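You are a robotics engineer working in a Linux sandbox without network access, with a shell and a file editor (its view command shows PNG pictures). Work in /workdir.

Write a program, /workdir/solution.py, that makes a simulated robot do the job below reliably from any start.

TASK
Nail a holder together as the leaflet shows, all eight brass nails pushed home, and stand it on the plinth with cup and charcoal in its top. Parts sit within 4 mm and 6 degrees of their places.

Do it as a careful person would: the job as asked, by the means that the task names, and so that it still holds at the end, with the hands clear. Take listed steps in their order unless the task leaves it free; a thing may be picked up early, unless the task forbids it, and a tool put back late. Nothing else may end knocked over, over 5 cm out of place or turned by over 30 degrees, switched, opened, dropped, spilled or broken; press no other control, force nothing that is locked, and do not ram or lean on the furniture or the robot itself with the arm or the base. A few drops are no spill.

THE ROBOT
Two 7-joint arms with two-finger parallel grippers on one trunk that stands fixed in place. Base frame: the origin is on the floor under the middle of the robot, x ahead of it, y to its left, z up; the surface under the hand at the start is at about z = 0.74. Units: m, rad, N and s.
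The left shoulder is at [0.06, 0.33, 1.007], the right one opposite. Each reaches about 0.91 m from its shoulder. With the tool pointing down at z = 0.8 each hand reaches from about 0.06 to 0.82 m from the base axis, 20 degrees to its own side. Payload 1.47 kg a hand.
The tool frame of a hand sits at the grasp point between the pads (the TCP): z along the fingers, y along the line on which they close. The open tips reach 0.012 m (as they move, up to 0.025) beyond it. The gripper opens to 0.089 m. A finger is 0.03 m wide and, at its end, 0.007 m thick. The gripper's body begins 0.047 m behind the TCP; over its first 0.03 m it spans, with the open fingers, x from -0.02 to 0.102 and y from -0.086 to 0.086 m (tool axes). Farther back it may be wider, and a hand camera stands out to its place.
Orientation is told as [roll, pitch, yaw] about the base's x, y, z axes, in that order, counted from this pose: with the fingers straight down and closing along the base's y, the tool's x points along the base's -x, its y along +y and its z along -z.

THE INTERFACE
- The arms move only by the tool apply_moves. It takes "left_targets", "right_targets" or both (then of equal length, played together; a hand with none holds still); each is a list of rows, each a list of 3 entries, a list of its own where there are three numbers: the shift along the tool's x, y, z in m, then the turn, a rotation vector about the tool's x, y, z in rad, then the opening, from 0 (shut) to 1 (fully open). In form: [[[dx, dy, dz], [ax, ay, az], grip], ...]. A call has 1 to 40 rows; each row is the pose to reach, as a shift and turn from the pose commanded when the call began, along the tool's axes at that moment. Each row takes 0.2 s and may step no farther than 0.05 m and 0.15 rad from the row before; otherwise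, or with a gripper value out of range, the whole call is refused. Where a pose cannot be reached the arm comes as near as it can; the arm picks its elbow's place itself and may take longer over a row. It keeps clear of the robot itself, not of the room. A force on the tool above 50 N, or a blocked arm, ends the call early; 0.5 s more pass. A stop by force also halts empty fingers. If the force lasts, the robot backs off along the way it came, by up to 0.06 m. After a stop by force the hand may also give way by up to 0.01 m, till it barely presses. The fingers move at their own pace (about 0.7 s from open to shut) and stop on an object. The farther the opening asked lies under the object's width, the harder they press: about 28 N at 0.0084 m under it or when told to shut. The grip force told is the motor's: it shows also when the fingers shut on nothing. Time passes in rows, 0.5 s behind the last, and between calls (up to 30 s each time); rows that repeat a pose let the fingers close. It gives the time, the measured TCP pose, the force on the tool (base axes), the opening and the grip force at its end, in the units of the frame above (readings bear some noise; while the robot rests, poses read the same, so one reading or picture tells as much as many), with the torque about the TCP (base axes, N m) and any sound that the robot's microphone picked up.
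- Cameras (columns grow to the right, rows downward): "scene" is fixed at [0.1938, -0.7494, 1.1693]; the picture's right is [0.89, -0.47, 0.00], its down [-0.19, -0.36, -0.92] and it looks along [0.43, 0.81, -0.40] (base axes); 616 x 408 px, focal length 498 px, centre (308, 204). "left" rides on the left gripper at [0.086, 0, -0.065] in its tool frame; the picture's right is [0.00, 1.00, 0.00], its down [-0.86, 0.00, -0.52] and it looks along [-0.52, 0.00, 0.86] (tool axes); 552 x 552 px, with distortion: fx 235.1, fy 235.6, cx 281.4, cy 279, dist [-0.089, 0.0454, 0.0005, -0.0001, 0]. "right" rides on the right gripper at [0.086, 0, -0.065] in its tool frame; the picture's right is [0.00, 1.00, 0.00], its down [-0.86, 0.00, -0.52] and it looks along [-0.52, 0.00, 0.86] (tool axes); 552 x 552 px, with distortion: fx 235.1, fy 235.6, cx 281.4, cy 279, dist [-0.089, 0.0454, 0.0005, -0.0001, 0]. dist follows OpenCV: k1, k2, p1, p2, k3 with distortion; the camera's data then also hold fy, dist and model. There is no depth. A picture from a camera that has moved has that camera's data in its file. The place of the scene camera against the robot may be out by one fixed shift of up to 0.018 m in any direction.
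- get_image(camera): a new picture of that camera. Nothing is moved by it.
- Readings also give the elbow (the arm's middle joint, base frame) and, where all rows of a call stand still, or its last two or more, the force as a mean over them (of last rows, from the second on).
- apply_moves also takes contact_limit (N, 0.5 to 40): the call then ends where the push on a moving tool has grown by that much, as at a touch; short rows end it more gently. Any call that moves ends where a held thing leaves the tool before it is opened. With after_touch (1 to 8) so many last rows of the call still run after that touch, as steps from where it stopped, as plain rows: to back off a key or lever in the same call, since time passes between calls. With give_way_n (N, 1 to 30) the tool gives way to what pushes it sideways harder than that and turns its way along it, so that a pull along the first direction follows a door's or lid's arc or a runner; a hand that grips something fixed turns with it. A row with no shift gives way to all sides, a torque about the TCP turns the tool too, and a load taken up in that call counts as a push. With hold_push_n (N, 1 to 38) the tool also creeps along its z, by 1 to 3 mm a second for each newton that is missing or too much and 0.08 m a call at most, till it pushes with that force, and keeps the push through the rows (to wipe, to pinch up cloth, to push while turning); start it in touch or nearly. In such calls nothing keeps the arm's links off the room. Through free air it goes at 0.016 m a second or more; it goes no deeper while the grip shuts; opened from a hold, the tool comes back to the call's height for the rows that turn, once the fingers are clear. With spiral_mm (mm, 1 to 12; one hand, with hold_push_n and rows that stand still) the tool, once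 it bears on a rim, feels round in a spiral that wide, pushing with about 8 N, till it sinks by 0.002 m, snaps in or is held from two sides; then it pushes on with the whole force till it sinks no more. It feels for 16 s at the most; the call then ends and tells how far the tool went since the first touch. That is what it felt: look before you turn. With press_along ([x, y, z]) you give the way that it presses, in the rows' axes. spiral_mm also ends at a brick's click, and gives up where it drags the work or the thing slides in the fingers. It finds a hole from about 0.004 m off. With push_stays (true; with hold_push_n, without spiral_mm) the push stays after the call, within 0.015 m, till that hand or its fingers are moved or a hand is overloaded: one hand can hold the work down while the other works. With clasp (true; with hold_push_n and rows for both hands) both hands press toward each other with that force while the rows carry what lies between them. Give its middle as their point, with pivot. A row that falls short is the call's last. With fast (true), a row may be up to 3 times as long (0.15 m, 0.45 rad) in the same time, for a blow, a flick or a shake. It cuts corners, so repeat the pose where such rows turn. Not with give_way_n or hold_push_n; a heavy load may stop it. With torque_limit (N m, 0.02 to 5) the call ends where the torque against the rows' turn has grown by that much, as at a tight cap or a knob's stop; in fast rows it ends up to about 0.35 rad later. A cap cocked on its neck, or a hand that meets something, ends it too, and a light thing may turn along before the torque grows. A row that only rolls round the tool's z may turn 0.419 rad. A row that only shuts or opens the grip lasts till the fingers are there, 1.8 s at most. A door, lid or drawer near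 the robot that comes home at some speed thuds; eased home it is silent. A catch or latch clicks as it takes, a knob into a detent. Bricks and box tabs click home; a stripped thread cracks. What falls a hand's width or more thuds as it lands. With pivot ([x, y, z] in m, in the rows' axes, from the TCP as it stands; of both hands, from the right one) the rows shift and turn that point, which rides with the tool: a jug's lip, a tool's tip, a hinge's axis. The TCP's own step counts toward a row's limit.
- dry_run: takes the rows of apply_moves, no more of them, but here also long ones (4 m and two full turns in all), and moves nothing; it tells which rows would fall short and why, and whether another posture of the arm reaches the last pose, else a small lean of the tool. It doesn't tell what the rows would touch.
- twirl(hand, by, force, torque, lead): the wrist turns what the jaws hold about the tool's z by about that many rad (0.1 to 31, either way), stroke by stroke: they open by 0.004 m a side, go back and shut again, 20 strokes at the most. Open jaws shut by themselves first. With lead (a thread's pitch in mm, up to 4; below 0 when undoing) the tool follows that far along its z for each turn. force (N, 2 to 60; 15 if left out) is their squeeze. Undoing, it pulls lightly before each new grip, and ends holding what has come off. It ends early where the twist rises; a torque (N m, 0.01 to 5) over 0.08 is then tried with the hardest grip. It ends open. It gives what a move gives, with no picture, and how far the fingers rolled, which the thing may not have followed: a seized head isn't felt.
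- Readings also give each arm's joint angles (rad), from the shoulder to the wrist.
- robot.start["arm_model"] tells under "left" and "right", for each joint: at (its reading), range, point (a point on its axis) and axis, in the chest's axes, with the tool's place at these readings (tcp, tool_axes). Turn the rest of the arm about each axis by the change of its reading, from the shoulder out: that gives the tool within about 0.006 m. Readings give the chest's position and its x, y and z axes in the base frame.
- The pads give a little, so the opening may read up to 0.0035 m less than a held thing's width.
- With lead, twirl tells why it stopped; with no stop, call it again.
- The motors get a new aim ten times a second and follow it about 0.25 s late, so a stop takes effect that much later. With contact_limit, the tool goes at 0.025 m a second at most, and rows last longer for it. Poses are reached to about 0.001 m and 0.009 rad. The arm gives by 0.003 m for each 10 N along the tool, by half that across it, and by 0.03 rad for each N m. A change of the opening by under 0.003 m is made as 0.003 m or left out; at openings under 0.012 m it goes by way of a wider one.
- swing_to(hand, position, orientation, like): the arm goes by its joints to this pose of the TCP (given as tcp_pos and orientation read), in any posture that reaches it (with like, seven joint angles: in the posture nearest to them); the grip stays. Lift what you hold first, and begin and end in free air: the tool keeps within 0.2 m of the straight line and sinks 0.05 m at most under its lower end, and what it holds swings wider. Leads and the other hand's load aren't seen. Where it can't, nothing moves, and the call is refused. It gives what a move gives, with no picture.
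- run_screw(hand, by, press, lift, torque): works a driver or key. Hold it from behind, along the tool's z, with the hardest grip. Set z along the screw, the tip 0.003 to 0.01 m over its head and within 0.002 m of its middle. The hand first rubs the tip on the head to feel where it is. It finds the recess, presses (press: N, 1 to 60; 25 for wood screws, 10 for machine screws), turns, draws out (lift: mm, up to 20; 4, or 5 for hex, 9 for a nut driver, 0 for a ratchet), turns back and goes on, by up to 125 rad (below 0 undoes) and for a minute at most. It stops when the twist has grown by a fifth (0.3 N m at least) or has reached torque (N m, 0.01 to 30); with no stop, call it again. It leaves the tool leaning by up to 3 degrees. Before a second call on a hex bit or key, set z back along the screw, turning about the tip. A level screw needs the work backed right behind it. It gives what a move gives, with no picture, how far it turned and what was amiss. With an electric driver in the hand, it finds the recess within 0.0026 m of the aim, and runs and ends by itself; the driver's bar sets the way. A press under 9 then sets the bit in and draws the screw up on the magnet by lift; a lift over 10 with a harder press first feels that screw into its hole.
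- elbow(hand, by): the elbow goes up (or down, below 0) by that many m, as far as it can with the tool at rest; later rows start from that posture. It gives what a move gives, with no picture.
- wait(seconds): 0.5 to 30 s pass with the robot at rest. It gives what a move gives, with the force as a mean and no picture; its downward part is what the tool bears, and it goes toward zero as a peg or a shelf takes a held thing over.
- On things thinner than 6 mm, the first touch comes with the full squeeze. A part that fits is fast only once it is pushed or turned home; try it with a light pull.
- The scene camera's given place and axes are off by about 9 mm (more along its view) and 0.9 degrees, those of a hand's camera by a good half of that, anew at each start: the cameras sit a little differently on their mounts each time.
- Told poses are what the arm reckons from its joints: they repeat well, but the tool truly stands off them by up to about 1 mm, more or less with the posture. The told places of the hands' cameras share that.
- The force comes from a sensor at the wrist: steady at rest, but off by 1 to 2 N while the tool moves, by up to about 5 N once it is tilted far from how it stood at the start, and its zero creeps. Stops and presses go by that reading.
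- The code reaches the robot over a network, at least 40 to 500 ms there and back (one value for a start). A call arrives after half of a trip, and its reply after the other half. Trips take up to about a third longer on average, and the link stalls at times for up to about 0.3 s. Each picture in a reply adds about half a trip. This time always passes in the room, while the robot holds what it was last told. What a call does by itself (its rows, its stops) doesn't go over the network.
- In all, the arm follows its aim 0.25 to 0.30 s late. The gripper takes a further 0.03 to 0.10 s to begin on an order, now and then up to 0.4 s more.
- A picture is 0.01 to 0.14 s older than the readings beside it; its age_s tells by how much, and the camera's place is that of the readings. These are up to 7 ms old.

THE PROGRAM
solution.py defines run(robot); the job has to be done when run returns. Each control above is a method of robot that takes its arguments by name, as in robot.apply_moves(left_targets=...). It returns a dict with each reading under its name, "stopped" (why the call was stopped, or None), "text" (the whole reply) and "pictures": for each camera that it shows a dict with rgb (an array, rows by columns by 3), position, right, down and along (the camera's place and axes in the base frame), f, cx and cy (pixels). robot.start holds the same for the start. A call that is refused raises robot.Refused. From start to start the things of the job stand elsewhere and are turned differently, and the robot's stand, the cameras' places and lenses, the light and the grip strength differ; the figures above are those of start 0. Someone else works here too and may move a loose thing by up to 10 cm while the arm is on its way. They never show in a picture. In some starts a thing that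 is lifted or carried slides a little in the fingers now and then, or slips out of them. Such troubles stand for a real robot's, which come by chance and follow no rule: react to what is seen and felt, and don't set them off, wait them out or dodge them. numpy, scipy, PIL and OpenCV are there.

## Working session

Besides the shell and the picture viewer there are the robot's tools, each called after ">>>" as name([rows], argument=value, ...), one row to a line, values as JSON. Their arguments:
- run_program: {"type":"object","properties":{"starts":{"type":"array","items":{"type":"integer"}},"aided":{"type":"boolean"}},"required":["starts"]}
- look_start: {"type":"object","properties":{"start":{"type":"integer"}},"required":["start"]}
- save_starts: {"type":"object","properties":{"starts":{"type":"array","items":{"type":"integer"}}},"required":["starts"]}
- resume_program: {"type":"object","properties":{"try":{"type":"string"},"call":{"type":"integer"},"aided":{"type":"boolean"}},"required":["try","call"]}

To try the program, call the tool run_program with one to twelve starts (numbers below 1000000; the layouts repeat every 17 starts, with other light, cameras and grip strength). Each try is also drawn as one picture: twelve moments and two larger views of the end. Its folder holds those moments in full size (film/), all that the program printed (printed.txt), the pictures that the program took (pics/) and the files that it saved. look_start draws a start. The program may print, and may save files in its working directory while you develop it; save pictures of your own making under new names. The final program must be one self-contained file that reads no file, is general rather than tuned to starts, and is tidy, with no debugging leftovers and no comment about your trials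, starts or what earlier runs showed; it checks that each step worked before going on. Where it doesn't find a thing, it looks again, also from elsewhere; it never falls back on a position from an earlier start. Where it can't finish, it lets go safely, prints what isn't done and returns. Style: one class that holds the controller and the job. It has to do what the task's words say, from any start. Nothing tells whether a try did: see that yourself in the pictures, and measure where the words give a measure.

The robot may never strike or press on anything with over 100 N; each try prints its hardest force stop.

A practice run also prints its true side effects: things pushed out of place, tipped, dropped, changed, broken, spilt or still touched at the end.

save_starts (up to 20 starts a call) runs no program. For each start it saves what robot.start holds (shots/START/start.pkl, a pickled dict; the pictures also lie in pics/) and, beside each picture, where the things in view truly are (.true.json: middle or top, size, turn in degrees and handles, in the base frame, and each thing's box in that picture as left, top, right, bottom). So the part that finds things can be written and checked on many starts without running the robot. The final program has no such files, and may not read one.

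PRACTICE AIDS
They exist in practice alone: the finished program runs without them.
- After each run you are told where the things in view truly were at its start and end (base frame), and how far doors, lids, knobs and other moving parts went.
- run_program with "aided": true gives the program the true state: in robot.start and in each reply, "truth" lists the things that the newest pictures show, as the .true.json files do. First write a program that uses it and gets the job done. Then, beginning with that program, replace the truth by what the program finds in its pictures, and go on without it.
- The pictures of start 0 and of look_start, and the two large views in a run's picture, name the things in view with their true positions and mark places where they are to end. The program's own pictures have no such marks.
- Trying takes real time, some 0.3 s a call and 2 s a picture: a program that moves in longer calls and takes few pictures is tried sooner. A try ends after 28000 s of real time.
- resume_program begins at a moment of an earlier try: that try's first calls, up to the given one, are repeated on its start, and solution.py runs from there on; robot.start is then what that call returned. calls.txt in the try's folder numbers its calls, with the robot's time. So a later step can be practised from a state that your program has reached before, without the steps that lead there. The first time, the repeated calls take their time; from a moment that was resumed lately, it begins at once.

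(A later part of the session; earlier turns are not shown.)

```bash
cd /workdir && cat src/i_carry.py src/h_handle.py
```

```text
    # Taking, passing and putting

    def refit(self, item, views, spread, frame=None):
        """Corrects a thing's pose from the views. Tells whether they show it there; a hidden nail is taken on trust."""
        loads = [self.held(hand) for hand, load in self.load.items() if load and load.name != item.name]
        around = solids_of(self.others(item.name, "table") + loads)
        if item.shape is NAIL:
            balls = carry(item.pose, NAIL_BALLS[:, :3])
            screens = [planes for planes in around if item.name in self.things and gap_to(balls - (0, 0, 6 * MM), [planes]).min() > 0]
            if screens and not any(in_sight(view, balls, grown(screens, MM)).mean() > 0.6 for view in views):
                return True
            patches = [patch_of(view, balls, 11 * MM, grown(screens, MM)) for view in views]
            steps = np.vstack([np.zeros(6), self.chance.normal(0, 0.35, (400, 6)) * spread])
            pose, agreement = fit_nail(patches, [nudged(item.pose, step, frame) for step in steps], spread, frame)
        else:
            steps = self.chance.normal(0, 0.6, (25, 6)) if item.name in self.things else self.chance.normal(0, 0.7, (300, 6))
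            pose, agreement = best_fit(views, item.shape, item.pose, spread, around, frame, steps)
        self.log("refit", item.name, agreement, pose, "by", (pose[:3, 3] - item.pose[:3, 3]) @ (np.eye(4) if frame is None else frame)[:3, :3] / MM, rotvec(pose @ inverse(item.pose)) @ (np.eye(4) if frame is None else frame)[:3, :3] / DEG)  #dev
        shown = agreement > (max(0.56 - 0.02 * self.variety, 0.45) if item.name in self.things else 0.45)
        if shown:
            item.pose = pose
        return shown

    def confirm(self, item, views, spread):
        if not self.refit(item, views, spread):
            item.lost = True
            raise Trouble(f"the {item.name} isn't where it was")

    def check(self, name):
        """Looks whether a thing still stands where it did."""
        item = self.things[name]
        self.confirm(item, self.looks_at([item.pose[:3, 3]] * 2, 0.22, (np.pi / 2, np.pi)), LYING)

    def held(self, hand):
        load = self.load[hand]
        return thing(load.name, load.shape, self.measured(hand) @ load.pose)

    def measure_load(self, hand, views, spread=None, frame=shift(z=0.02)):
        """Corrects how a load sits in a hand, by shifts along and turns about the axes of a frame on the tool."""
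        item, tool = self.held(hand), self.measured(hand)
        usual = PINCHED if self.width(hand) < 0.02 else SPANNED if item.size > 0.07 or self.variety else SUNK
        if not self.refit(item, views, spread or usual, tool @ frame):
            raise Trouble(f"the {item.name} isn't to be seen in the {hand} hand")
        self.load[hand].pose = inverse(tool) @ item.pose

    def inspect(self, hand):
        """Has the other hand look at a load from the side, which shows how it sits even if it has turned far in the fingers."""
        partner, load, middle, across = OTHER[hand], self.load[hand], self.held(hand).pose[:3, 3], self.aim[hand][:3, 1]
        along = unit(across * np.sign(across @ (middle - self.arm[partner].point[0])) - (0, 0, 0.7))
        views = [self.picture(hand)]
        self.set_fingers(partner, WIDE_OPEN)
        with contextlib.suppress(NoWay):
            views.append(self.look(partner, middle, 0.22, np.arctan2(along[1], along[0]), along))
        with contextlib.suppress(Trouble):
            self.measure_load(hand, views, TURNED)
        load.grip = SimpleNamespace(**{**vars(load.grip), "tool": inverse(load.pose)})

    def reach(self, hand, tool, force=5, slack=2.5 * MM):
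        """Feels its way to a pose, and goes back if it meets something before."""
        start = self.aim[hand]
        if not self.move(hand, tool, slack + 3 * MM, contact_limit=force) and not close(self.aim[hand], tool, slack, 0.05):
            self.move(hand, start)
            raise Trouble(f"the {hand} hand met something")

    def grasp(self, hand, item, grip):
        width = self.set_fingers(hand, grip.width - grip.play - 8 * MM)
        if abs(width - grip.width) > grip.play:
            self.set_fingers(hand, grip.opening)
            raise Trouble(f"the {hand} hand missed the {item.name}")
        pose = inverse(self.measured(hand)) @ item.pose @ grip.tool
        load = self.load[hand] = thing(item.name, item.shape, shift(pose[0, 3], 0, pose[2, 3]) @ inverse(grip.tool))
        load.width, load.grip = width, grip

    def let_go(self, hand):
        load, self.load[hand] = self.load[hand], None
        self.set_fingers(hand, load.grip.release)

    def hover(self, hand, tool, least, opening=None):
        """Takes a hand close to a pose, with a straight way left. Gives the shift from that pose."""
        self.make_way(OTHER[hand], tool)
        pose = self.clear_of(hand, tool, 10 * MM, least, opening)
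        self.travel(hand, pose, tool)
        return pose @ inverse(tool)

    def take(self, item, way):
        """Picks a thing up. Till that has worked, it counts as lost."""
        hand, grip = way.hand, way.grip
        item.pose = way.pose
        self.set_fingers(hand, WIDE_OPEN)
        offset = self.hover(hand, item.pose @ grip.tool, 0.04, grip.opening)
        self.confirm(item, [self.picture(hand)], LYING)
        tool = (item.pose if sure(grip) else way.pose) @ grip.tool
        if not close(tool @ inverse(grip.tool), item.pose, 3 * MM, 0.2) or access(tool[None], grip.opening, self.others(item.name, "table"))[0] < -MM:
            raise Trouble(f"the {item.name} lies otherwise than it seemed")
        self.opening[hand], item.lost = grip.opening, True
        self.move(hand, offset @ tool)
        if clearance([tool], grip.opening, self.others(item.name) if item.shape is NAIL else [self.things["table"]])[0] < 2.5 * MM:
            self.reach(hand, shift(z=-3.5 * MM) @ tool, 3, 6 * MM)
        else:
            self.reach(hand, tool)
        self.grasp(hand, item, grip)
        self.taken_from = self.things.pop(item.name).pose
        self.move(hand, self.clear_of(hand, tool, 10 * MM, 0.04), contact_limit=15)

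    def hand_over(self, giver, grip):
        taker, load, spread, frame = OTHER[giver], self.load[giver], LOOSE, shift(z=0.02)
        if load.shape is NAIL:
            tilt = 0.6 if load.width > HEAD_RADIUS else 0
            spread, frame = [0.01, 0.01, 0.01, tilt, tilt, 0], load.pose
        else:
            self.measure_load(giver, [self.picture(giver)])
        near = grip.tool @ shift(z=-0.02 - 0.45 * load.size)
        far = near @ shift(x=-0.075, z=-0.03)
        pose = self.meeting(giver, grip, far)
        self.set_fingers(taker, grip.opening)
        self.make_way(taker, pose)
        self.travel(giver, pose, pose @ shift(z=-0.07))
        item = self.held(giver)
        self.travel(taker, item.pose @ far, item.pose @ grip.tool)
        views = [self.picture(taker)]
        self.move(taker, item.pose @ near)
        self.measure_load(giver, views + [self.picture(taker)], spread, frame)
        item = self.held(giver)
        self.move(taker, item.pose @ near)
        self.reach(taker, item.pose @ grip.tool, 4, 3 * MM)
        self.grasp(taker, item, grip)
        self.let_go(giver)
        self.move(giver, pose @ shift(z=-0.07))

    def fetch(self, item, targets):
        """Gets a thing into a hand so that it can be brought to one of the (cost, pose) targets. Gives the hand and that pose."""
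        for load in self.load.values():
            if load and load is not item:
                self.find_again(self.set_aside(load))
        for _ in range(6):
            chain = self.choose(item, targets)
            if chain:
                self.log("fetch", item.name, *[f"{way.hand} {way.cost:.1f} g{([g is way.grip for g in item.kind.all_grips] + [True]).index(True)}" for way in chain])  #dev
                if not self.load[chain[0].hand]:
                    self.take(item, chain[0])
                for giver, taker in zip(chain, chain[1:]):
                    if giver.hand != taker.hand:
                        self.hand_over(giver.hand, taker.grip)
                return chain[-1].hand, self.best_target(chain[-1].hand, targets)
            if not self.ways(item, targets, item.kind.grips, True):
                break
            item = self.set_aside(item)
            item = self.find_again(item) if item.lost else item
        raise Trouble(f"there is no way to hold the {item.name}")

    def set_aside(self, item):
        """Lays a thing on a free part of the table that is easy to reach. If it can't be gripped, it is pushed."""
        pick = self.cheapest([(way.cost, way) for way in self.picks(item, item.kind.all_grips)])
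        if not pick and item.shape is NAIL and self.variety % 4 < 3:
            pick = self.best_pinch(item)
        if not pick:
            return self.push(item)
        self.log("aside", item.name, pick.hand, pick.cost, ([g is pick.grip for g in item.kind.all_grips] + [True]).index(True))  #dev
        if not self.load[pick.hand]:
            self.take(item, pick)
        load, targets = self.load[pick.hand], []
        for extra, pose in ((0, self.held(pick.hand).pose), (3, DOWN @ load.pose)):
            foot, tips = (-(points @ pose[2, :3]).min() for points in (item.shape.corners, carry(load.grip.tool, hand_shape(load.width).corners)))
            targets += [(cost + extra + max(tips - foot, 0) / MM, shift(*spot) @ turn(z=yaw * DEG) @ placed(pose, (0, 0, max(foot, tips) + 0.5 * MM)))
                        for cost, spot in self.open_spots(item, 5) for yaw in range(0, 360, 45)]
        tool = self.best_target(pick.hand, targets) @ inverse(load.pose)
        self.hover(pick.hand, tool, 0.03)
        item = self.set_down(pick.hand, tool, 25 * MM)
        item.lost = True
        return item

    def push(self, item):
        """Pushes a thing toward the open with the shut finger tips."""
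        hand, tool, way = self.best_push(item)
        self.set_fingers(hand, WIDE_OPEN)
        offset = self.hover(hand, shift(*item.pose[:3, 3]) @ tool, 0.04, MM)
        self.confirm(item, [self.picture(hand)], LYING)
        tool, item.lost = shift(*item.pose[:3, 3]) @ tool, True
        self.opening[hand] = 0
        self.move(hand, offset @ tool)
        self.reach(hand, shift(z=-3 * MM) @ tool, 3, 6 * MM)
        self.move(hand, shift(z=MM) @ placed(tool, self.measured(hand)[:3, 3]))
        self.move(hand, shift(*way) @ self.aim[hand], 1, 2 * MM, contact_limit=8)
        self.move(hand, self.clear_of(hand, self.aim[hand], AIR, 0.05), contact_limit=15)
        return item

    def set_down(self, hand, tool, slack, bears=True):
        """Lowers a load to a pose or till it bears on something near it, and lets it go there."""
        load, start, width = self.load[hand], self.aim[hand], self.width(hand)
        self.move(hand, shift(z=-(slack + 4 * MM) * bears) @ tool, 2 * slack + 6 * MM, contact_limit=10 if load.size > 0.07 else 4)
        if not close(self.measured(hand), tool, slack + MM, 0.1) or abs(self.width(hand) - width) > slack / 5:
            self.move(hand, start)
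            raise Trouble(f"the {load.name} doesn't come to rest where it should")
        self.move(hand, shift(z=self.measured(hand)[2, 3] - self.aim[hand][2, 3]) @ self.aim[hand])
        item = self.note(load.name, load.shape, self.held(hand).pose)
        self.let_go(hand)
        self.move(hand, self.clear_of(hand, self.aim[hand], AIR, 0.05), contact_limit=10)
        if self.room(hand, [self.aim[hand]], WIDE_OPEN)[0] > 5 * MM:
            self.set_fingers(hand, WIDE_OPEN)
        return item

    def base_in(self, views, base, insist=False):
        """Where the views show a thing that something is put on, unless the load hides it. The jig stays, so it only tells how the arm is off."""
        around = solids_of(self.others(base.name, "table") + [self.held(hand) for hand in OTHER if self.load[hand]])
        if base.kind:
            (self.confirm if insist and edges_shown(views, base.shape, base.pose, around) > 0.09 else self.refit)(base, views, LYING)
            return base.pose
        pose, agreement, _ = fit_pose(views, base.shape, base.pose, SLIGHT, around, (10, 7, 5, 3, 2, 1.5))
        self.log("base", agreement, inverse(base.pose) @ pose)  #dev
        return pose if agreement > 0.45 else base.pose

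    def check_supports(self, load, target):
        """Has the free hand look whether the things that a load is to rest on are still there."""
        outline = carry(target, edge_samples(load.shape, 5 * MM).points)
        supports = [item for item in self.others() if item.kind and item.shape is not NAIL and gaps(outline, [item]).min() < 3 * MM]
        views = self.looks_at([target[:3, 3]] * 2) if supports else []
        for item in supports:
            self.confirm(item, views, SEATED)

    def seated(self, item, base, place, views):
        """Whether the views show a thing in its place on a base."""
        target = self.base_in(views, base) @ place
        item.pose, agreement, _ = fit_pose(views, item.shape, target, SEATED, solids_of(self.others(item.name, "table")), (4, 3, 2, 1.5))
        self.log("sits", item.name, agreement, inverse(target) @ item.pose)  #dev
        return (agreement > 0.6 or self.refit(item, views, LOOSE)) and sits(item, target)

    def place(self, name, base, *places):
        """Brings a thing to any of its places on a base, unless it is there."""
        base, item = self.things[base], self.things.get(name)
        if item and any(sits(item, base.pose @ place, 5 * MM) for place in places):
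            return
        hand, target = self.fetch(item or self.load[LEFT] or self.load[RIGHT], [(0, base.pose @ place) for place in places])
        load, place = self.load[hand], inverse(base.pose) @ target
        if self.variety % 3 == 2:
            self.check_supports(load, target)
        offset = self.hover(hand, load.grip.rise @ target @ inverse(load.pose), 0.02)
        views, before = [self.picture(hand)], load.pose
        self.measure_load(hand, views)
        if load.width < 0.02 and not close(load.pose, before, 2 * MM, 2 * DEG):
            self.inspect(hand)
            self.make_way(OTHER[hand], target @ inverse(load.pose))
        seen = self.base_in(views, base, self.variety % 2 == 0)
        tool = load.grip.rise @ seen @ place @ inverse(load.pose)
        if access(tool[None], load.width, self.others())[0] < -3 * MM:
            raise Trouble(f"the {name} has turned so that the hand has no room")
        self.move(hand, shift(z=-5 * MM) @ offset @ tool)
        item = self.set_down(hand, tool, 3.5 * MM, not load.grip.rise[2, 3])
        views = [self.picture(hand)]
        if not self.seated(item, base, place, views):
            views += self.looks_at([item.pose[:3, 3] + offset for offset in 4 * AROUND[::2]], 0.2)
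            if not self.seated(item, base, place, views):
                self.confirm(item, views, LOOSE)
                raise Trouble(f"the {name} doesn't sit in its place")

    # Choosing hands and grips

    def ways(self, item, poses, grips, putting=False, hands=(LEFT, RIGHT)):
        """The ways in which a hand can hold a thing at any of the (cost, pose) pairs, the best first."""
        ways, others = [], self.others(item.name, "table")
        for grip in sorted(grips, key=lambda grip: grip.cost):
            if sum(way.cost < grip.cost for way in ways) > 60 and not putting:
                break
            rise, opening = (grip.rise, grip.release) if putting else (np.eye(4), grip.opening)
            tools = np.array([rise @ pose @ grip.tool for _, pose in poses])
            possible = clearance(tools, opening, [self.things["table"]]) > -MM
            if not possible.any() or clearance([grip.tool], opening, [thing("", item.shape, np.eye(4))])[0] < -MM:
                continue
            for (cost, pose), tool, room in zip(itertools.compress(poses, possible), tools[possible], access(tools[possible], opening, others)):
                for hand in hands if room > 0 else ():
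                    crossing = 7 * max(-SIDE[hand] * tool[1, 3] - 0.05, 0) + 30 * max(0.36 - norm(tool[:2, 3] - self.arm[OTHER[hand]].point[0, :2]), 0)
                    effort = self.plan(hand, [ways_out(tool), tool], haste=0.1 * (self.load[hand] is item))[0]
                    if effort < np.inf:
                        ways.append(SimpleNamespace(cost=cost + grip.cost + squeeze(room) + crossing + effort, hand=hand, grip=grip, pose=pose))
        return sorted(ways, key=lambda way: way.cost)

    def picks(self, item, grips):
        """The ways to pick a thing up, or the way in which it is held. A nail is rather laid elsewhere than taken awkwardly."""
        holds = [SimpleNamespace(cost=0, hand=hand, grip=item.grip) for hand in OTHER if self.load[hand] is item]
        return holds or [way for way in self.ways(item, [(0, item.pose @ twin) for twin in item.kind.twins], grips)
                         if item.shape is not NAIL or way.cost < 8 + self.variety]

    def choose(self, item, targets):
        """The best ways to hold a thing one after the other, from picking it up to having it at a target."""
        for first, between, last in ((item.kind.grips, [], item.kind.grips), (item.kind.all_grips, item.kind.between, item.kind.last)):
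            chains = [[pick] for pick in self.picks(item, first)]
            chains += [[pick, SimpleNamespace(cost=grip.cost, hand=OTHER[pick.hand], grip=grip)]
                       for pick, in chains for grip in between if can_pass(pick.grip, grip)]
            last = [*last, item.grip] if item.grip and item.shape is not NAIL else last
            puts = {(put.hand, id(put.grip)): put for put in self.ways(item, targets, last if chains else [], True)[::-1]}
            chains = [chain + [put] for chain in chains for put in puts.values() if put.hand != chain[-1].hand or put.grip is chain[-1].grip]
            best = self.cheapest([(sum(way.cost for way in chain) + 4 * sum(a.hand != b.hand for a, b in zip(chain, chain[1:])), chain) for chain in chains],
                                 lambda chain: 0 if chain[-2].hand == chain[-1].hand or can_pass(chain[-2].grip, chain[-1].grip) else np.inf)
            if best:
                return best
        return None

    def best_target(self, hand, targets):
        """The one of the (cost, pose) targets that a hand can best bring its load to."""
        load = self.load[hand]
        ways = self.ways(load, targets, [load.grip], True, [hand])
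        if not ways:
            raise Trouble(f"there is no room to put the {load.name}")
        return self.cheapest([(way.cost, way.pose) for way in ways])

    def open_spots(self, item, count):
        """(Cost, point) pairs on the table that both hands reach well, with room for a thing and away from the edge."""
        jig = self.things["jig"].pose
        grid = ground_grid(TABLE[0] + 0.05, TABLE[1] - 0.05, 0.01).reshape(-1, 2)
        points = carry(jig, at_height(grid, 0.005))
        room = gaps(points, self.others(item.name, "table")) - min(item.size, 0.06)
        far = np.max([norm(points[:, :2] - arm.point[0, :2]) for arm in self.arm.values()], 0)
        inside = grid[:, 0] - TABLE[0, 0]
        costs = (15 * norm(points[:, :2] - HANDY) + 150 * (0.04 - room).clip(0) + np.where(room > 0.015, 0, np.inf)
                 + 30 * (0.11 - inside).clip(0) + 100 * (item.size - inside).clip(0) + 100 * (far - 0.72).clip(0))
        spots = []
        while len(spots) < count and costs.min() < np.inf:
            spots.append((costs.min(), at_height(points[costs.argmin(), :2], TABLE_TOP)))
            costs[norm(points - spots[-1][1]) < 0.07] = np.inf
        return spots

    def meeting(self, giver, grip, first):
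        """Where a hand best holds out its load for its partner to come by way of a first pose and take it with a grip."""
        taker, load = OTHER[giver], self.load[giver]
        relative = load.pose @ grip.tool
        upright = turn_between(unit(relative[:3, 2] - [0, 0, 1]) * SIDE[giver], [0, 1, 0]) @ shift(*-carry(relative, [0, 0, 0.02]))
        spots = self.open_spots(load, 5)
        spots += [(spots[0][0] + 8, (self.things["jig"].pose[0, 3] + x, 0, TABLE_TOP)) for x in (-0.14, -0.05)]
        options = []
        for (cost, spot), z, yaw, roll, pitch in itertools.product(spots, (0.06, 0.1, 0.15, 0.21, 0.28), both_ways(25), both_ways(25), range(0, 360, 30)):
            pose = shift(*spot) @ shift(z=z) @ turn(z=yaw * DEG) @ turn(x=roll * DEG) @ turn(y=pitch * DEG) @ upright
            pointing = pose[:3, 2] + (pose @ relative)[:3, 2]
            options.append((cost / 2 + 12 * z + (abs(yaw) + abs(roll)) / 80 + norm(pointing) - pointing @ [0.4, 0, -0.9], pose))

        def judge(pose):
            taking = [pose @ load.pose @ first, pose @ relative]
            if clearance([pose], load.width, self.others(), load)[0] < 0.03 or clearance(taking, grip.opening, self.others()).min() < 0.03:
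                return np.inf
            cost = self.plan(giver, [pose, pose @ shift(z=-0.07)], haste=0.04)[0]
            return cost + self.plan(taker, taking, haste=0.01)[0] - 1.5 if cost < np.inf else cost

        pose = self.cheapest(options, judge)
        if pose is None:
            raise Trouble(f"the hands can't meet to pass the {load.name}")
        return pose

    def strain(self, poses):
        """The cost of poses that are too far for either arm."""
        return 500 * max(min(max(overreach(arm, pose) for pose in poses) for arm in self.arm.values()) + 0.02, 0)

    def best_pinch(self, item):
        """The best way to catch a nail in a tight place, however it then sits in the fingers."""
        def stance(numbers):
            roll, lean, yaw, aside, off, opening = numbers
            tool = turn(z=yaw) @ turn(roll, lean) @ DOWN
            tips, lowest = carry(tool, (aside, off * opening, tip_reach(opening))), carry(tool, hand_probes(round(opening / MM))[0])[:, 2].min()
            return placed(tool, (*(head - tips)[:2], body[:, 2].min() - lowest)), opening

        def fault(numbers):
            tool, opening = stance(numbers)
            aside, _, depth = (carry(inverse(tool), head) - (0, 0, tip_reach(opening))) / MM
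            cover = min(-depth, 15.5 - abs(aside), 0.85 * (13 - abs(aside)) - 0.53 * depth)
            return (squeeze(access(shift(z=2 * MM) @ tool[None], opening, others)[0]) + squeeze(1.5 * gaps(body, [hand_at(tool, opening)]).min() - MM)
                    + max(4.5 - cover, 0) ** 2 + 4 * (tool[:3, 1] @ item.pose[:3, 2]) ** 2 + 20 * abs(numbers[0]) + 40 * opening + self.strain([tool]))

        head, others, ways = item.pose[:3, 3], self.others(item.name, "table"), []
        body = carry(item.pose, np.vstack([NAIL.corners, NAIL_BALLS[:, :3]]))
        for yaw in np.arange(8) * np.pi / 4:
            bounds = [(-0.15, 0.15), (-0.7, 0.7), (yaw, yaw + 0.8), (-0.016, 0.016), (-0.4, 0.4), (0.012, 0.036)]
            best = differential_evolution(fault, bounds, maxiter=40, popsize=5, rng=self.chance, polish=False)
            tool, opening = stance(best.x)
            grip = grips_at(inverse(item.pose) @ shift(z=1.5 * MM) @ tool @ shift(z=tip_reach(12 * MM)), 12, opening / MM, cost=best.fun, play=11)[0]
            ways += self.ways(item, [(0, item.pose)], [grip])
            self.log("pinch?", best.fun, tool @ DOWN, best.x[3:] * (1000, 1, 1000), [round(way.cost, 1) for way in ways if way.grip is grip])  #dev
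        return self.cheapest([(way.cost, way) for way in ways if way.grip.cost < 25])

    def best_push(self, item):
        """The hand, its pose from the thing's middle and the way with which shut finger tips best push a thing toward the open."""
        def stroke(numbers):
            roll, lean, yaw, bearing, aside, back, far = numbers
            tool = turn(roll, lean) @ turn(z=yaw) @ DOWN
            tips = carry(tool, hand_probes(0)[0])
            lowest = np.r_[np.average(tips[:, :2], 0, np.exp(-tips[:, 2] / (4 * MM))), tips[:, 2].min() - body[:, 2].min()]
            start, end = carry(turn(z=bearing), [(-back, aside, 0), (far - back, aside, 0)])
            return shift(*start - lowest) @ tool, end - start

        def stages(tool, way):
            return [shift(*middle + part * way + (0, 0, 2 * MM)) @ tool for part in np.linspace(0, 1, 9)]

        def fault(numbers):
            tool, way = stroke(numbers)
            tools = stages(tool, way)
            touch = gaps(body - np.linspace(0, way, 20)[:, None], [hand_at(shift(z=-2 * MM) @ tool, 0)]).min(1)
            shove = way * np.maximum.accumulate(touch < 0).mean()
            free = gaps(middle + body * (1, 1, 0.3) + np.linspace(0, shove, 4)[1:, None], others).min(1)
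            return (squeeze(min(clearance(tools, 0, others).min(), 2 * touch[0])) + self.strain(tools[::8]) + 4 * norm(numbers[:2])
                    + 6 * abs(numbers[4]) / item.size + 300 * max(0.035 - norm(shove), 0) + 20 * (not shove.any())
                    + 300 * (0.03 - free).clip(0).mean() + (-free).clip(0).sum() / MM + 100 * (norm((middle + shove)[:2] - HANDY) - norm(middle[:2] - HANDY)))

        def judge(option):
            hand, tool, way = option
            tools = stages(tool, way)
            return self.plan(hand, [shift(z=0.07) @ tools[0], *tools[::8]])[0] if clearance(tools, 0, others).min() > 0 else np.inf

        middle, others, options = item.pose[:3, 3], self.others(item.name, "table"), []
        body = carry(item.pose, np.vstack([item.shape.corners, edge_samples(item.shape, item.size / 5).points])) - middle
        for bearing in np.arange(8) * np.pi / 4:
            bounds = [(-0.7, 0.7), (-0.7, 0.7), (-4, 4), (bearing, bearing + 0.8), (-item.size, item.size), (0, item.size + 0.02), (0.01, 0.06)]
            best = differential_evolution(fault, bounds, maxiter=40, popsize=5, rng=self.chance, polish=False)
            options += [(best.fun, (hand, *stroke(best.x))) for hand in OTHER]
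            self.log("push?", best.fun, stroke(best.x)[0] @ DOWN, stroke(best.x)[1] / MM, best.x[4])  #dev
        best = self.cheapest(options, judge)
        if not best:
            raise Trouble(f"there is no way to shift the {item.name}")
        return best
```

```bash
cd /workdir && cat src/j_work.py src/g_find.py
```

```text
    # Nailing

    def next_nail(self, targets):
        """The nail in a hand, or else one that is easy to bring. Those on the work or near bay B go first, as they are in the way."""
        def judge(nail):
            chain = self.choose(nail, targets)
            return sum(way.cost for way in chain) / 4 if chain else 3.5

        bay = (self.things["jig"].pose @ BAY_B)[:2, 3]
        options = [(100 * min(norm(nail.pose[:2, 3] - bay), 0.15) - 50 * nail.pose[2, 3], nail) for nail in self.loose_nails()]
        return self.load[LEFT] or self.load[RIGHT] or self.cheapest(options, judge) or self.find_nail()

    def reseat(self, hand):
        """Passes a nail that sits badly to the other hand, so that it can be taken anew."""
        load = self.load[hand]
        self.hand_over(hand, self.cheapest([(grip.cost, grip) for grip in load.kind.between if can_pass(load.grip, grip)]))

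    def set_nail(self, name, hole):
        """Sticks a nail through a hole of a keyhole panel into the side panel under it."""
        panel = self.things[name]
        mouth = panel.pose @ shift(*hole) @ OVER
        targets = [(abs(yaw) / 40, mouth @ turn(z=(side + yaw) * DEG) @ at_mm(z=-10)) for side in (-90, 90) for yaw in both_ways(15, 30)]
        hand, target = self.fetch(self.next_nail(targets), targets)
        load, mouth = self.load[hand], placed(target, mouth[:3, 3])
        inward = shift(*-7 * MM * np.sign(hole[1]) * panel.pose[:3, 1])

        def at(depth):
            return mouth @ shift(z=depth * MM - NAIL_LENGTH) @ inverse(load.pose)

        # A first look tells how the nail leans, a touch on the panel how far it stands out, a second look where the hole is.
        self.make_way(OTHER[hand], at(16))
        self.travel(hand, inward @ at(-10), at(16))
        view = self.picture(hand)
        self.confirm(panel, [view], SEATED)
        self.measure_load(hand, [view], [0.01, 0.002, 0, 0.5, 0, 0], shift(*load.pose[:3, 3]))
        room = clearance([at(9)], load.width, self.others())[0]
        if abs(load.pose[1, 2]) > 0.42 or room < -MM or self.plan(hand, [at(-10), at(9)])[0] == np.inf:
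            self.reseat(hand)
            raise Trouble("a nail leans too much in the fingers")
        self.move(hand, inward @ at(-10))
        if self.move(hand, inward @ at(8), 18 * MM, 0.6 * MM, contact_limit=3):
            self.move(hand, inward @ at(-10))
            self.reseat(hand)
            raise Trouble("a nail doesn't stand out of the fingers")
        touch = self.measured(hand)
        self.move(hand, inverse(inward) @ at_mm(z=8 + 20 * abs(load.pose[1, 2])) @ self.aim[hand])
        view = self.picture(hand)
        self.confirm(panel, [view], SEATED)
        point, darkness = hole_in(view, placed(mouth, carry(panel.pose, hole)))
        self.log("hole", (point - carry(panel.pose, hole)) / MM, darkness)  #dev
        if darkness < 0.1:
            raise Trouble("a nail hole isn't to be seen")
        mouth = placed(mouth, point)
        load.pose = load.pose @ shift(z=-carry(inverse(mouth) @ touch @ load.pose, NAIL_POINT)[2])
        self.measure_load(hand, [view], [0.01, 0.002, 0, 0.03, 0, 0], shift(*carry(load.pose, NAIL_POINT)))
        self.log("in hand", load.pose, "nominal", inverse(load.grip.tool))  #dev

        # Neither a lean toward the camera nor the hole in the side panel shows, so these are felt for.
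        self.snapped = False
        for load.pose in [nudged(load.pose, (0, 0, 0, 0, lean * DEG, 0)) for lean in both_ways(4, 8, 12, 16) + [0]]:
            self.move(hand, at(-2.5))
            self.move(hand, at(5), 1, 0.7 * MM, contact_limit=3)
            self.log("peck", (inverse(at(5)) @ self.measured(hand))[:3, 3] / MM)  #dev
            if (at(5) - self.measured(hand))[:3, 3] @ mouth[:3, 2] < 3.2 * MM:
                break
            self.move(hand, at(-2.5))
        else:
            self.move(hand, at(-10))
            self.reseat(hand)
            raise Trouble("a nail missed its hole")
        for mouth in [shift(*panel.pose[:3, :2] @ offset) @ mouth for offset in SPIRAL]:
            self.move(hand, at(4))
            if self.press(hand, at(15), 6) < 4.7 * MM:
                break
            self.log("peck again")  #dev
        self.press(hand, at(15), 16)
        self.log("pushed to", (inverse(mouth) @ self.held(hand).pose)[:3, 3] / MM + (0, 0, 20), self.force(hand))  #dev
        self.let_go(hand)
        self.nails_left -= 1
        self.standing = hand, placed(turn_between(self.aim[hand][:3, 2], mouth[:3, 2]) @ self.aim[hand], mouth[:3, 3])
        self.move(hand, at(-8))

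    def nail(self, name, hole):
        """Sets a nail and presses on it with the shut finger tips till it snaps home."""
        if not self.standing:
            self.set_nail(name, hole)
        hand, mouth = self.standing
        leans = [(abs(lean) / 2, turn(y=lean * DEG) @ shift(lean / 3 * MM, 0, -tip_reach(0))) for lean in both_ways(7, 14, 20)]
        tips = self.cheapest(leans, lambda tips: min(self.plan(hand, [mouth @ at_mm(z=-23) @ tips, mouth @ tips])[0], 99))

        def at(height):
            return mouth @ at_mm(z=-height) @ tips

        self.make_way(OTHER[hand], at(0))
        self.travel(hand, at(23), at(0))
        self.set_fingers(hand, 0)
        self.press(hand, at(0), 38)
        height = (at(0) - self.measured(hand))[:3, 3] @ mouth[:3, 2]
        self.log("pressed to", height / MM, self.force(hand), self.snapped)  #dev
        self.move(hand, at(30))
        if not self.snapped:
            self.set_fingers(hand, WIDE_OPEN)
            if height > 9.5 * MM or not brass_at(self.picture(hand), carry(mouth, [0, 0, HEAD_HALF - max(height, 2 * HEAD_HALF)])):
                self.standing, self.nails_left = None, self.nails_left + 1
                self.note_nail("fallen nail", mouth @ at_mm(z=-10))
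                raise Trouble("a nail is loose")
            if height > 2 * HEAD_HALF + 1.5 * MM or self.variety < 2:
                raise Trouble("a nail doesn't go home")
        self.standing = None

    def join(self, name, panel, *parts):
        """Takes a nailed panel and the parts under it as one thing from now on."""
        self.note(name, KINDS[name].shape, self.things.pop(panel).pose @ inverse(FACE_PLACE))
        for part in parts:
            del self.things[part]

    # The job

    def stand_clear(self):
        """Gets the hands into free air on their own sides."""
        for hand in sorted(OTHER, key=lambda hand: bool(self.load[hand])):
            self.withdraw(hand)
        for hand in (LEFT, RIGHT, LEFT):
            try:
                self.make_way(hand, shift(0.45, 0, TABLE_TOP + 0.15) @ DOWN)
            except Trouble:
                self.withdraw(hand, 3 * AIR)

    def recover(self):
        """Finds what is lost, looks at what a hand holds, and lays that down if it keeps causing trouble."""
        self.stand_clear()
        for item in [item for item in self.things.values() if item.lost]:
            self.find_again(item)
        for hand, load in self.load.items():
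            if load and load.shape is not NAIL:
                self.inspect(hand)
            if load and self.variety % 3 == 0:
                self.find_again(self.set_aside(load))

    def persist(self, steps):
        """Does the last step. After trouble it does so again with more variety, and first mends the placings just before it.

        Gives the trouble that is left.
        """
        placings = list(itertools.takewhile(lambda step: step[1] == self.place, steps[-2::-1]))[::-1]
        for self.variety in range(TRIES):
            try:
                if self.variety:
                    self.recover()
                for _, step, *arguments in placings * bool(self.variety and not self.standing) + steps[-1:]:
                    step(*arguments)
                return None
            except (Trouble, self.robot.Refused, ValueError) as trouble:
                self.log("TROUBLE", trouble, "" if isinstance(trouble, Trouble) else _tb.format_exc()[-900:])  #dev
                print("T#%d" % self.robot.n, str(trouble)[:60])  #dev
                self.save("trouble")  #dev
                if self.variety == TRIES - 1:
                    return trouble

    def steps(self):
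        def nailing(panel):
            return [(f"push nail {number} home in {panel}", self.nail, panel, hole) for number, hole in enumerate(HOLES, 1)]

        half = turn(z=np.pi)
        return [("find the things", self.survey),
                ("stand side panel 1 in bay A", self.place, "side panel 1", "jig", BAY_A @ SIDE_PLACES[1]),
                ("stand side panel 2 in bay A", self.place, "side panel 2", "jig", BAY_A @ SIDE_PLACES[0]),
                ("lay keyhole panel 1 on", self.place, "keyhole panel 1", "jig", BAY_A @ FACE_PLACE),
                *nailing("keyhole panel 1"),
                ("", self.join, "trough", "keyhole panel 1", "side panel 1", "side panel 2"),
                ("turn it over into bay B", self.place, "trough", "jig", BAY_B @ OVER),
                ("lay keyhole panel 2 on", self.place, "keyhole panel 2", "jig", BAY_B @ FACE_PLACE),
                *nailing("keyhole panel 2"),
                ("", self.join, "holder", "keyhole panel 2", "trough"),
                ("", self.check, "plinth"),
                ("stand the holder on the plinth", self.place, "holder", "plinth", ON_PLINTH, half @ ON_PLINTH),
                ("hang the cup in the holder", self.place, "cup", "holder", CUP_PLACE, CUP_PLACE @ half),
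                ("lay the charcoal in the cup", self.place, "charcoal", "cup", CHARCOAL_PLACE, CHARCOAL_PLACE @ half)]

    def work(self):
        steps = self.steps()
        for number in range(len(steps)):
            _ = steps[number][0]  #dev
            if number < getattr(self, "done", 0): continue  #dev
            self.log("=== STEP", _)  #dev
            trouble = self.persist(steps[:number + 1])
            if trouble:
                print(f"Stopped because {trouble}. Not done:", "; ".join(name for name, *_ in steps[number:] if name))
                break
            self.done = number + 1; self.save("after " + _)  #dev
        else:
            print("The holder is nailed together and stands on the plinth with cup and charcoal.")
        for hand in OTHER:
            with contextlib.suppress(Trouble, self.robot.Refused):
                if self.load[hand]:
                    self.set_aside(self.load[hand])
        with contextlib.suppress(Trouble, self.robot.Refused):
            self.stand_clear()


def run(robot):
    Job(robot).work()

    # Finding

    def find_jig(self):
        view = self.picture(LEFT)
        for point in ((0.55, 0.1), (0.65, 0.25), (0.45, -0.05), None):
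            guess = search([view], JIG, shift(z=TABLE_TOP), (0.3, -0.3), (0.9, 0.45), np.arange(-30, 31, 2) * DEG, 1, 4 * MM)[0][1]
            if jig_in(view, guess, 0.02, np.arange(-2, 3) * DEG)[1] > 0.45:
                return guess
            if point:
                view = self.look(LEFT, np.r_[point, TABLE_TOP], 0.42, 0)
        raise Trouble("the jig isn't to be seen")

    def survey(self):
        """Looks the table over, calibrates both cameras on the jig and finds the things."""
        jig = self.find_jig()
        self.note("jig", JIG, jig)
        self.note("borders", BORDERS, jig)
        self.note("unseen", union(box((-300, 400), (-600, 600), (0, 90)), moved(LEAFLET, shift(0.1))), jig)
        views = {LEFT: [], RIGHT: []}
        for hand, x, y, distance, yaw in SURVEY:
            views[hand].append(self.look(hand, carry(jig, [x, y, 0.02]), distance, yaw * DEG + 0.4 * self.variety))
        jigs = []
        for hand in (RIGHT, LEFT):
            nearest = sorted(views[hand], key=lambda view: norm(view.camera[:2, 3] - jig[:2, 3]))[:4]
            jig, agreement, self.correction[hand] = calibrated(nearest, jig)
            jigs.append(jig)
            self.log("calibrated", hand, agreement, jig, self.correction[hand])  #dev
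            if agreement < 0.5:
                raise Trouble(f"the {hand} camera can't be calibrated on the jig")
            for view in views[hand]:
                view.camera = view.told @ self.correction[hand]
                view.free = free_of_hand(view, 2.5 * MM)
        del self.things["unseen"]
        jig = shift(*np.mean(jigs, 0)[:3, 3]) @ turn(z=heading(np.mean(jigs, 0)))
        self.note("jig", JIG, jig)
        self.note("borders", BORDERS, jig)
        views = views[LEFT] + views[RIGHT]
        foot = search(views, LEAFLET, shift(z=TABLE_TOP), carry(jig, [0.05, -0.2, 0]), carry(jig, [0.25, 0.2, 0]),
                      heading(jig) + np.arange(-10, 11, 2) * DEG, 1, 5 * MM)[0][1]
        self.note("leaflet", LEAFLET, fit_pose(views, LEAFLET, foot, LYING, solids_at(JIG, jig))[0])
        for name in ("keyhole panel 1", "keyhole panel 2", "side panel 1", "side panel 2", "plinth", "nail block", "cup", "charcoal"):
            self.locate(name, views, *(jig[:2, 3] + TABLE))
        for name, (shape, panel) in STANDS.items():
            first, second = self.things[panel + " 1"].pose, self.things[panel + " 2"].pose
            self.note(name, shape, shift(*(first[:2, 3] + second[:2, 3]) / 2, TABLE_TOP) @ turn(z=heading(first)))
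        self.locate_nails(views, *(jig[:2, 3] + TABLE))

    def locate(self, name, views, low, high):
        """Searches the views for a thing that rests in its usual way between two corners."""
        kind, others, best = KINDS[name.rstrip(" 12")], self.others(name, *STANDS), 0.2
        for score, pose in search(views, kind.shape, shift(z=TABLE_TOP) @ kind.rest, low, high, kind.yaws, 10):
            if score * 0.95 > best:
                pose, agreement, _ = fit_pose(views, kind.shape, pose, LYING, solids_of(others), (4, 2, 1.5))
                if score * agreement > best and gaps(carry(pose, core_of(kind.shape)), others).min() > 0:
                    best = score * agreement
                    self.note(name, kind.shape, pose)
        self.log("located", name, best, self.things[name].pose if best > 0.2 else None)  #dev
        if best <= 0.2:
            raise Trouble(f"the {name} isn't to be seen")

    def is_new(self, point):
        """Whether a point is off the known nails, loose or driven."""
        holes = np.vstack([carry(self.things["jig"].pose @ bay @ FACE_PLACE, HOLES) for bay in (BAY_A, BAY_B)])
        return gaps(point[None], self.loose_nails())[0] > 3 * MM and (norm(holes[:-self.nails_left] - point) > 8 * MM).all()

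    def new_brass(self, views, low, high):
        """Where the views show brass between two corners that isn't a known nail."""
        solids = solids_of([item for item in self.others("table") if item.shape is not NAIL])
        for plainness, spot in brass_spots(views, solids, low, high):
            if self.is_new(spot):
                yield plainness, spot, solids

    def note_nail(self, kind, pose):
        self.nails_seen += 1
        return self.note(f"{kind} {self.nails_seen}", NAIL, pose)

    def locate_nails(self, views, low, high):
        for plainness, spot, solids in self.new_brass(views, low, high):
            if len(self.loose_nails()) < self.nails_left and plainness > 0.09:
                pose, like = resting_nail(views, spot, solids, LYING_NAILS)
                self.log("nail", plainness, like, pose)  #dev
                if like * plainness > 0.085:
                    self.note_nail("nail", pose)

    def looks_at(self, points, distance=0.25, yaws=()):
        """Views of as many of the points as a free hand can look at."""
        views = []
        for point, yaw in zip(points, [*yaws, *self.chance.uniform(0.5, 1.5, len(points)) * np.pi]):
            hand = min(OTHER, key=lambda hand: norm(point - self.arm[hand].point[0]) + bool(self.load[hand]))
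            with contextlib.suppress(NoWay):
                self.make_way(OTHER[hand], shift(*point) @ shift(z=distance - 0.07) @ DOWN)
                self.set_fingers(hand, WIDE_OPEN)
                views.append(self.look(hand, point, distance, yaw))
        if not views:
            raise Trouble("no hand can look there")
        return views

    def lookouts(self, place=None):
        """Views with the corners of the area that they cover: first round a place, if given, then of the whole table."""
        jig = self.things["jig"].pose
        if place is not None:
            middle = np.clip(place[:2], *(jig[:2, 3] + TABLE * 0.8))
            points = at_height(middle + np.array(circle(0.085, 5)) + self.chance.normal(0, 0.01, (5, 2)), TABLE_TOP + 0.02)
            yield self.looks_at(points), middle - 0.2, middle + 0.2
        points = carry(jig, [(x, y, 0.02) for y in np.linspace(-0.42, 0.38, 7) for x in (-0.15, 0, 0.17) if x <= 0 or abs(y) > 0.25])
        yield self.looks_at(points + self.chance.normal(0, 0.01, points.shape)), *(jig[:2, 3] + TABLE * 1.05)

    def find_nail(self, place=None):
        """Looks for one more nail, with a close look at everything that might be one."""
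        for views, low, high in self.lookouts(place):
            for plainness, spot, solids in itertools.islice(self.new_brass(views, low, high), 3 + self.variety):
                yaws = (np.arange(4) + self.chance.uniform()) * np.pi / 2
                near = self.looks_at([spot - 0.045 * turn(z=yaw)[:3, 0] for yaw in yaws], 0.15, yaws)
                pose, like = fallen_nail(near, spot, solids, self.chance)
                self.log("fallen nail", plainness, spot / MM, like, pose)  #dev
                if like > 0.6 and self.is_new(pose[:3, 3]):
                    return self.note_nail("fallen nail", pose)
        raise Trouble("a nail isn't to be seen")

    def find_again(self, item):
        """Looks for a thing that has been moved or has fallen, and gives it as it now lies."""
        if item.shape is NAIL:
            del self.things[item.name]
            return self.find_nail(item.pose[:3, 3])
        item.lost, others = True, self.others(item.name)
        sunk = [shift(z=-depth) @ item.pose for depth in np.arange(0, item.pose[2, 3] - TABLE_TOP, 6 * MM)]
        for views, low, high in self.lookouts(item.pose[:3, 3]):
            resting = [pose for _, pose in search(views, item.shape, shift(z=TABLE_TOP) @ item.kind.rest, low, high, item.kind.yaws, 6)]
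            fits = [weighed_fit(views, item.shape, pose, LYING, others, 1.05) for pose in [item.pose] + resting]
            fits += [weighed_fit(views, item.shape, pose, LOOSE, others, 1)
                     for pose in [self.taken_from] + sunk + search_fallen(views, item.shape, others, low, high, self.chance)]
            pose, merit = max(fits, key=lambda fit: fit[1])
            self.log("found", item.name, merit, pose, np.array([fit[1] for fit in fits]).round(2))  #dev
            if merit > 0.55 - 0.02 * self.variety:
                return self.note(item.name, item.shape, pose)
        raise Trouble(f"the {item.name} isn't to be seen")
```

```bash
cd /workdir && ls runs | tail -30; ls runs/035_start152 | head -30; dev/G 035_start152 0 100000 200 | grep -v "  press\|push?\|pinch?" | grep -n "charcoal" | head -30
```

```text
033_start80
033_start81
033_start84
033_start87
033_start90
033_start97
034_start108
034_start119
034_start120
034_start123
034_start126
034_start128
034_start129
034_start130
034_start133
034_start134
034_start74
034_start91
035_start128
035_start138
035_start139
035_start140
035_start141
035_start144
035_start145
035_start148
035_start149
035_start152
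035_start157
035_start74
calls.txt
film
film.png
log.txt
p000.pkl
p001.pkl
p002.pkl
p003.pkl
p004.pkl
p005.pkl
p006.pkl
p007.pkl
p008.pkl
p009.pkl
p010.pkl
p011.pkl
p012.pkl
p013.pkl
p014.pkl
p015.pkl
p016.pkl
p017.pkl
p018.pkl
p019.pkl
p020.pkl
p021.pkl
p022.pkl
p023.pkl
p024.pkl
p025.pkl
11:#26 44s located charcoal 0.53 <[464.8 -74.2 747.9] [-0 -0 4.1]>
192:#771 1570s === STEP lay the charcoal in the cup
193:#771 1570s fetch charcoal right 0.0 g0 right 2.0 g0
194:#775 1578s refit charcoal 0.83 <[464.5 -73.4 746.6] [-0 -0 115.2]> by[-0.27 0.73 -1.30] [0.03 -0.00 -8.87]
195:#784 1596s refit charcoal 0.81 <[570.7 -370.6 929.2] [0.1 0.9 74]> by[-0.33 0.11 -0.58] [0.02 1.09 5.43]
198:#791 1610s sits charcoal 0.32 <[0.3 0.1 0.2] [-0 0 -0]>
199:#791 1610s refit charcoal 0.42 <[568.3 -377.3 886.7] [3.7 -6.2 77.6]> by[-4.16 -7.28 11.43] [6.82 2.17 -1.65]
201:#797 1621s sits charcoal 0.31 <[0.3 -0.8 0.4] [0 0 -0]>
202:#797 1621s refit charcoal 0.42 <[568.3 -370.8 895.5] [1.7 2.2 78.8]> by[-5.00 -0.67 20.02] [-1.81 1.75 -0.65]
203:#797 1621s refit charcoal 0.39 <[568.7 -370.6 894.8] [-2.2 -0.1 83]> by[-4.56 -0.48 19.31] [-0.24 -2.49 3.53]
204:#797 1621s TROUBLE the charcoal isn't where it was 
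205:#809 1645s found charcoal 0.53 <[614.3 -388.3 770.1] [101 31.1 87.1]> [0.16 0.17 0.29 0.17 0.31 0.29 0.27 0.02 0.18 0.19 0.18 0.2 0 0 0 0 0 0 0 0 0 0 0 0 0 0 0 0 0 0 0 0.54 0.33 0.47 0.34 0.52 0.23 0.
206:#813 1681s refit charcoal 0.34 <[614.1 -388 770.8] [101.1 31.2 86.6]> by[-0.15 0.22 0.63] [-0.04 0.10 -0.50]
207:#813 1681s TROUBLE the charcoal isn't where it was 
208:#831 1710s found charcoal 0.77 <[572.6 -362.8 876] [-178.9 -0.4 46.1]> [0.4 0.27 0.23 0.3 0.3 0.14 0.27 0.02 0.39 0.23 0.1 0.11 0.02 0 0.76 0.36 0.17 0 0.78 0.35 0.21 0 0.75 0.17 0 0.39 0.16 0.35 0.33
209:#831 1710s TROUBLE there is no way to shift the charcoal 
210:#832 1741s TROUBLE there is no way to shift the charcoal 
211:#832 1741s TROUBLE there is no way to shift the charcoal 
212:#832 1741s TROUBLE there is no way to shift the charcoal 
213:#832 1741s TROUBLE there is no way to shift the charcoal 
214:#832 1741s TROUBLE there is no way to shift the charcoal 
```

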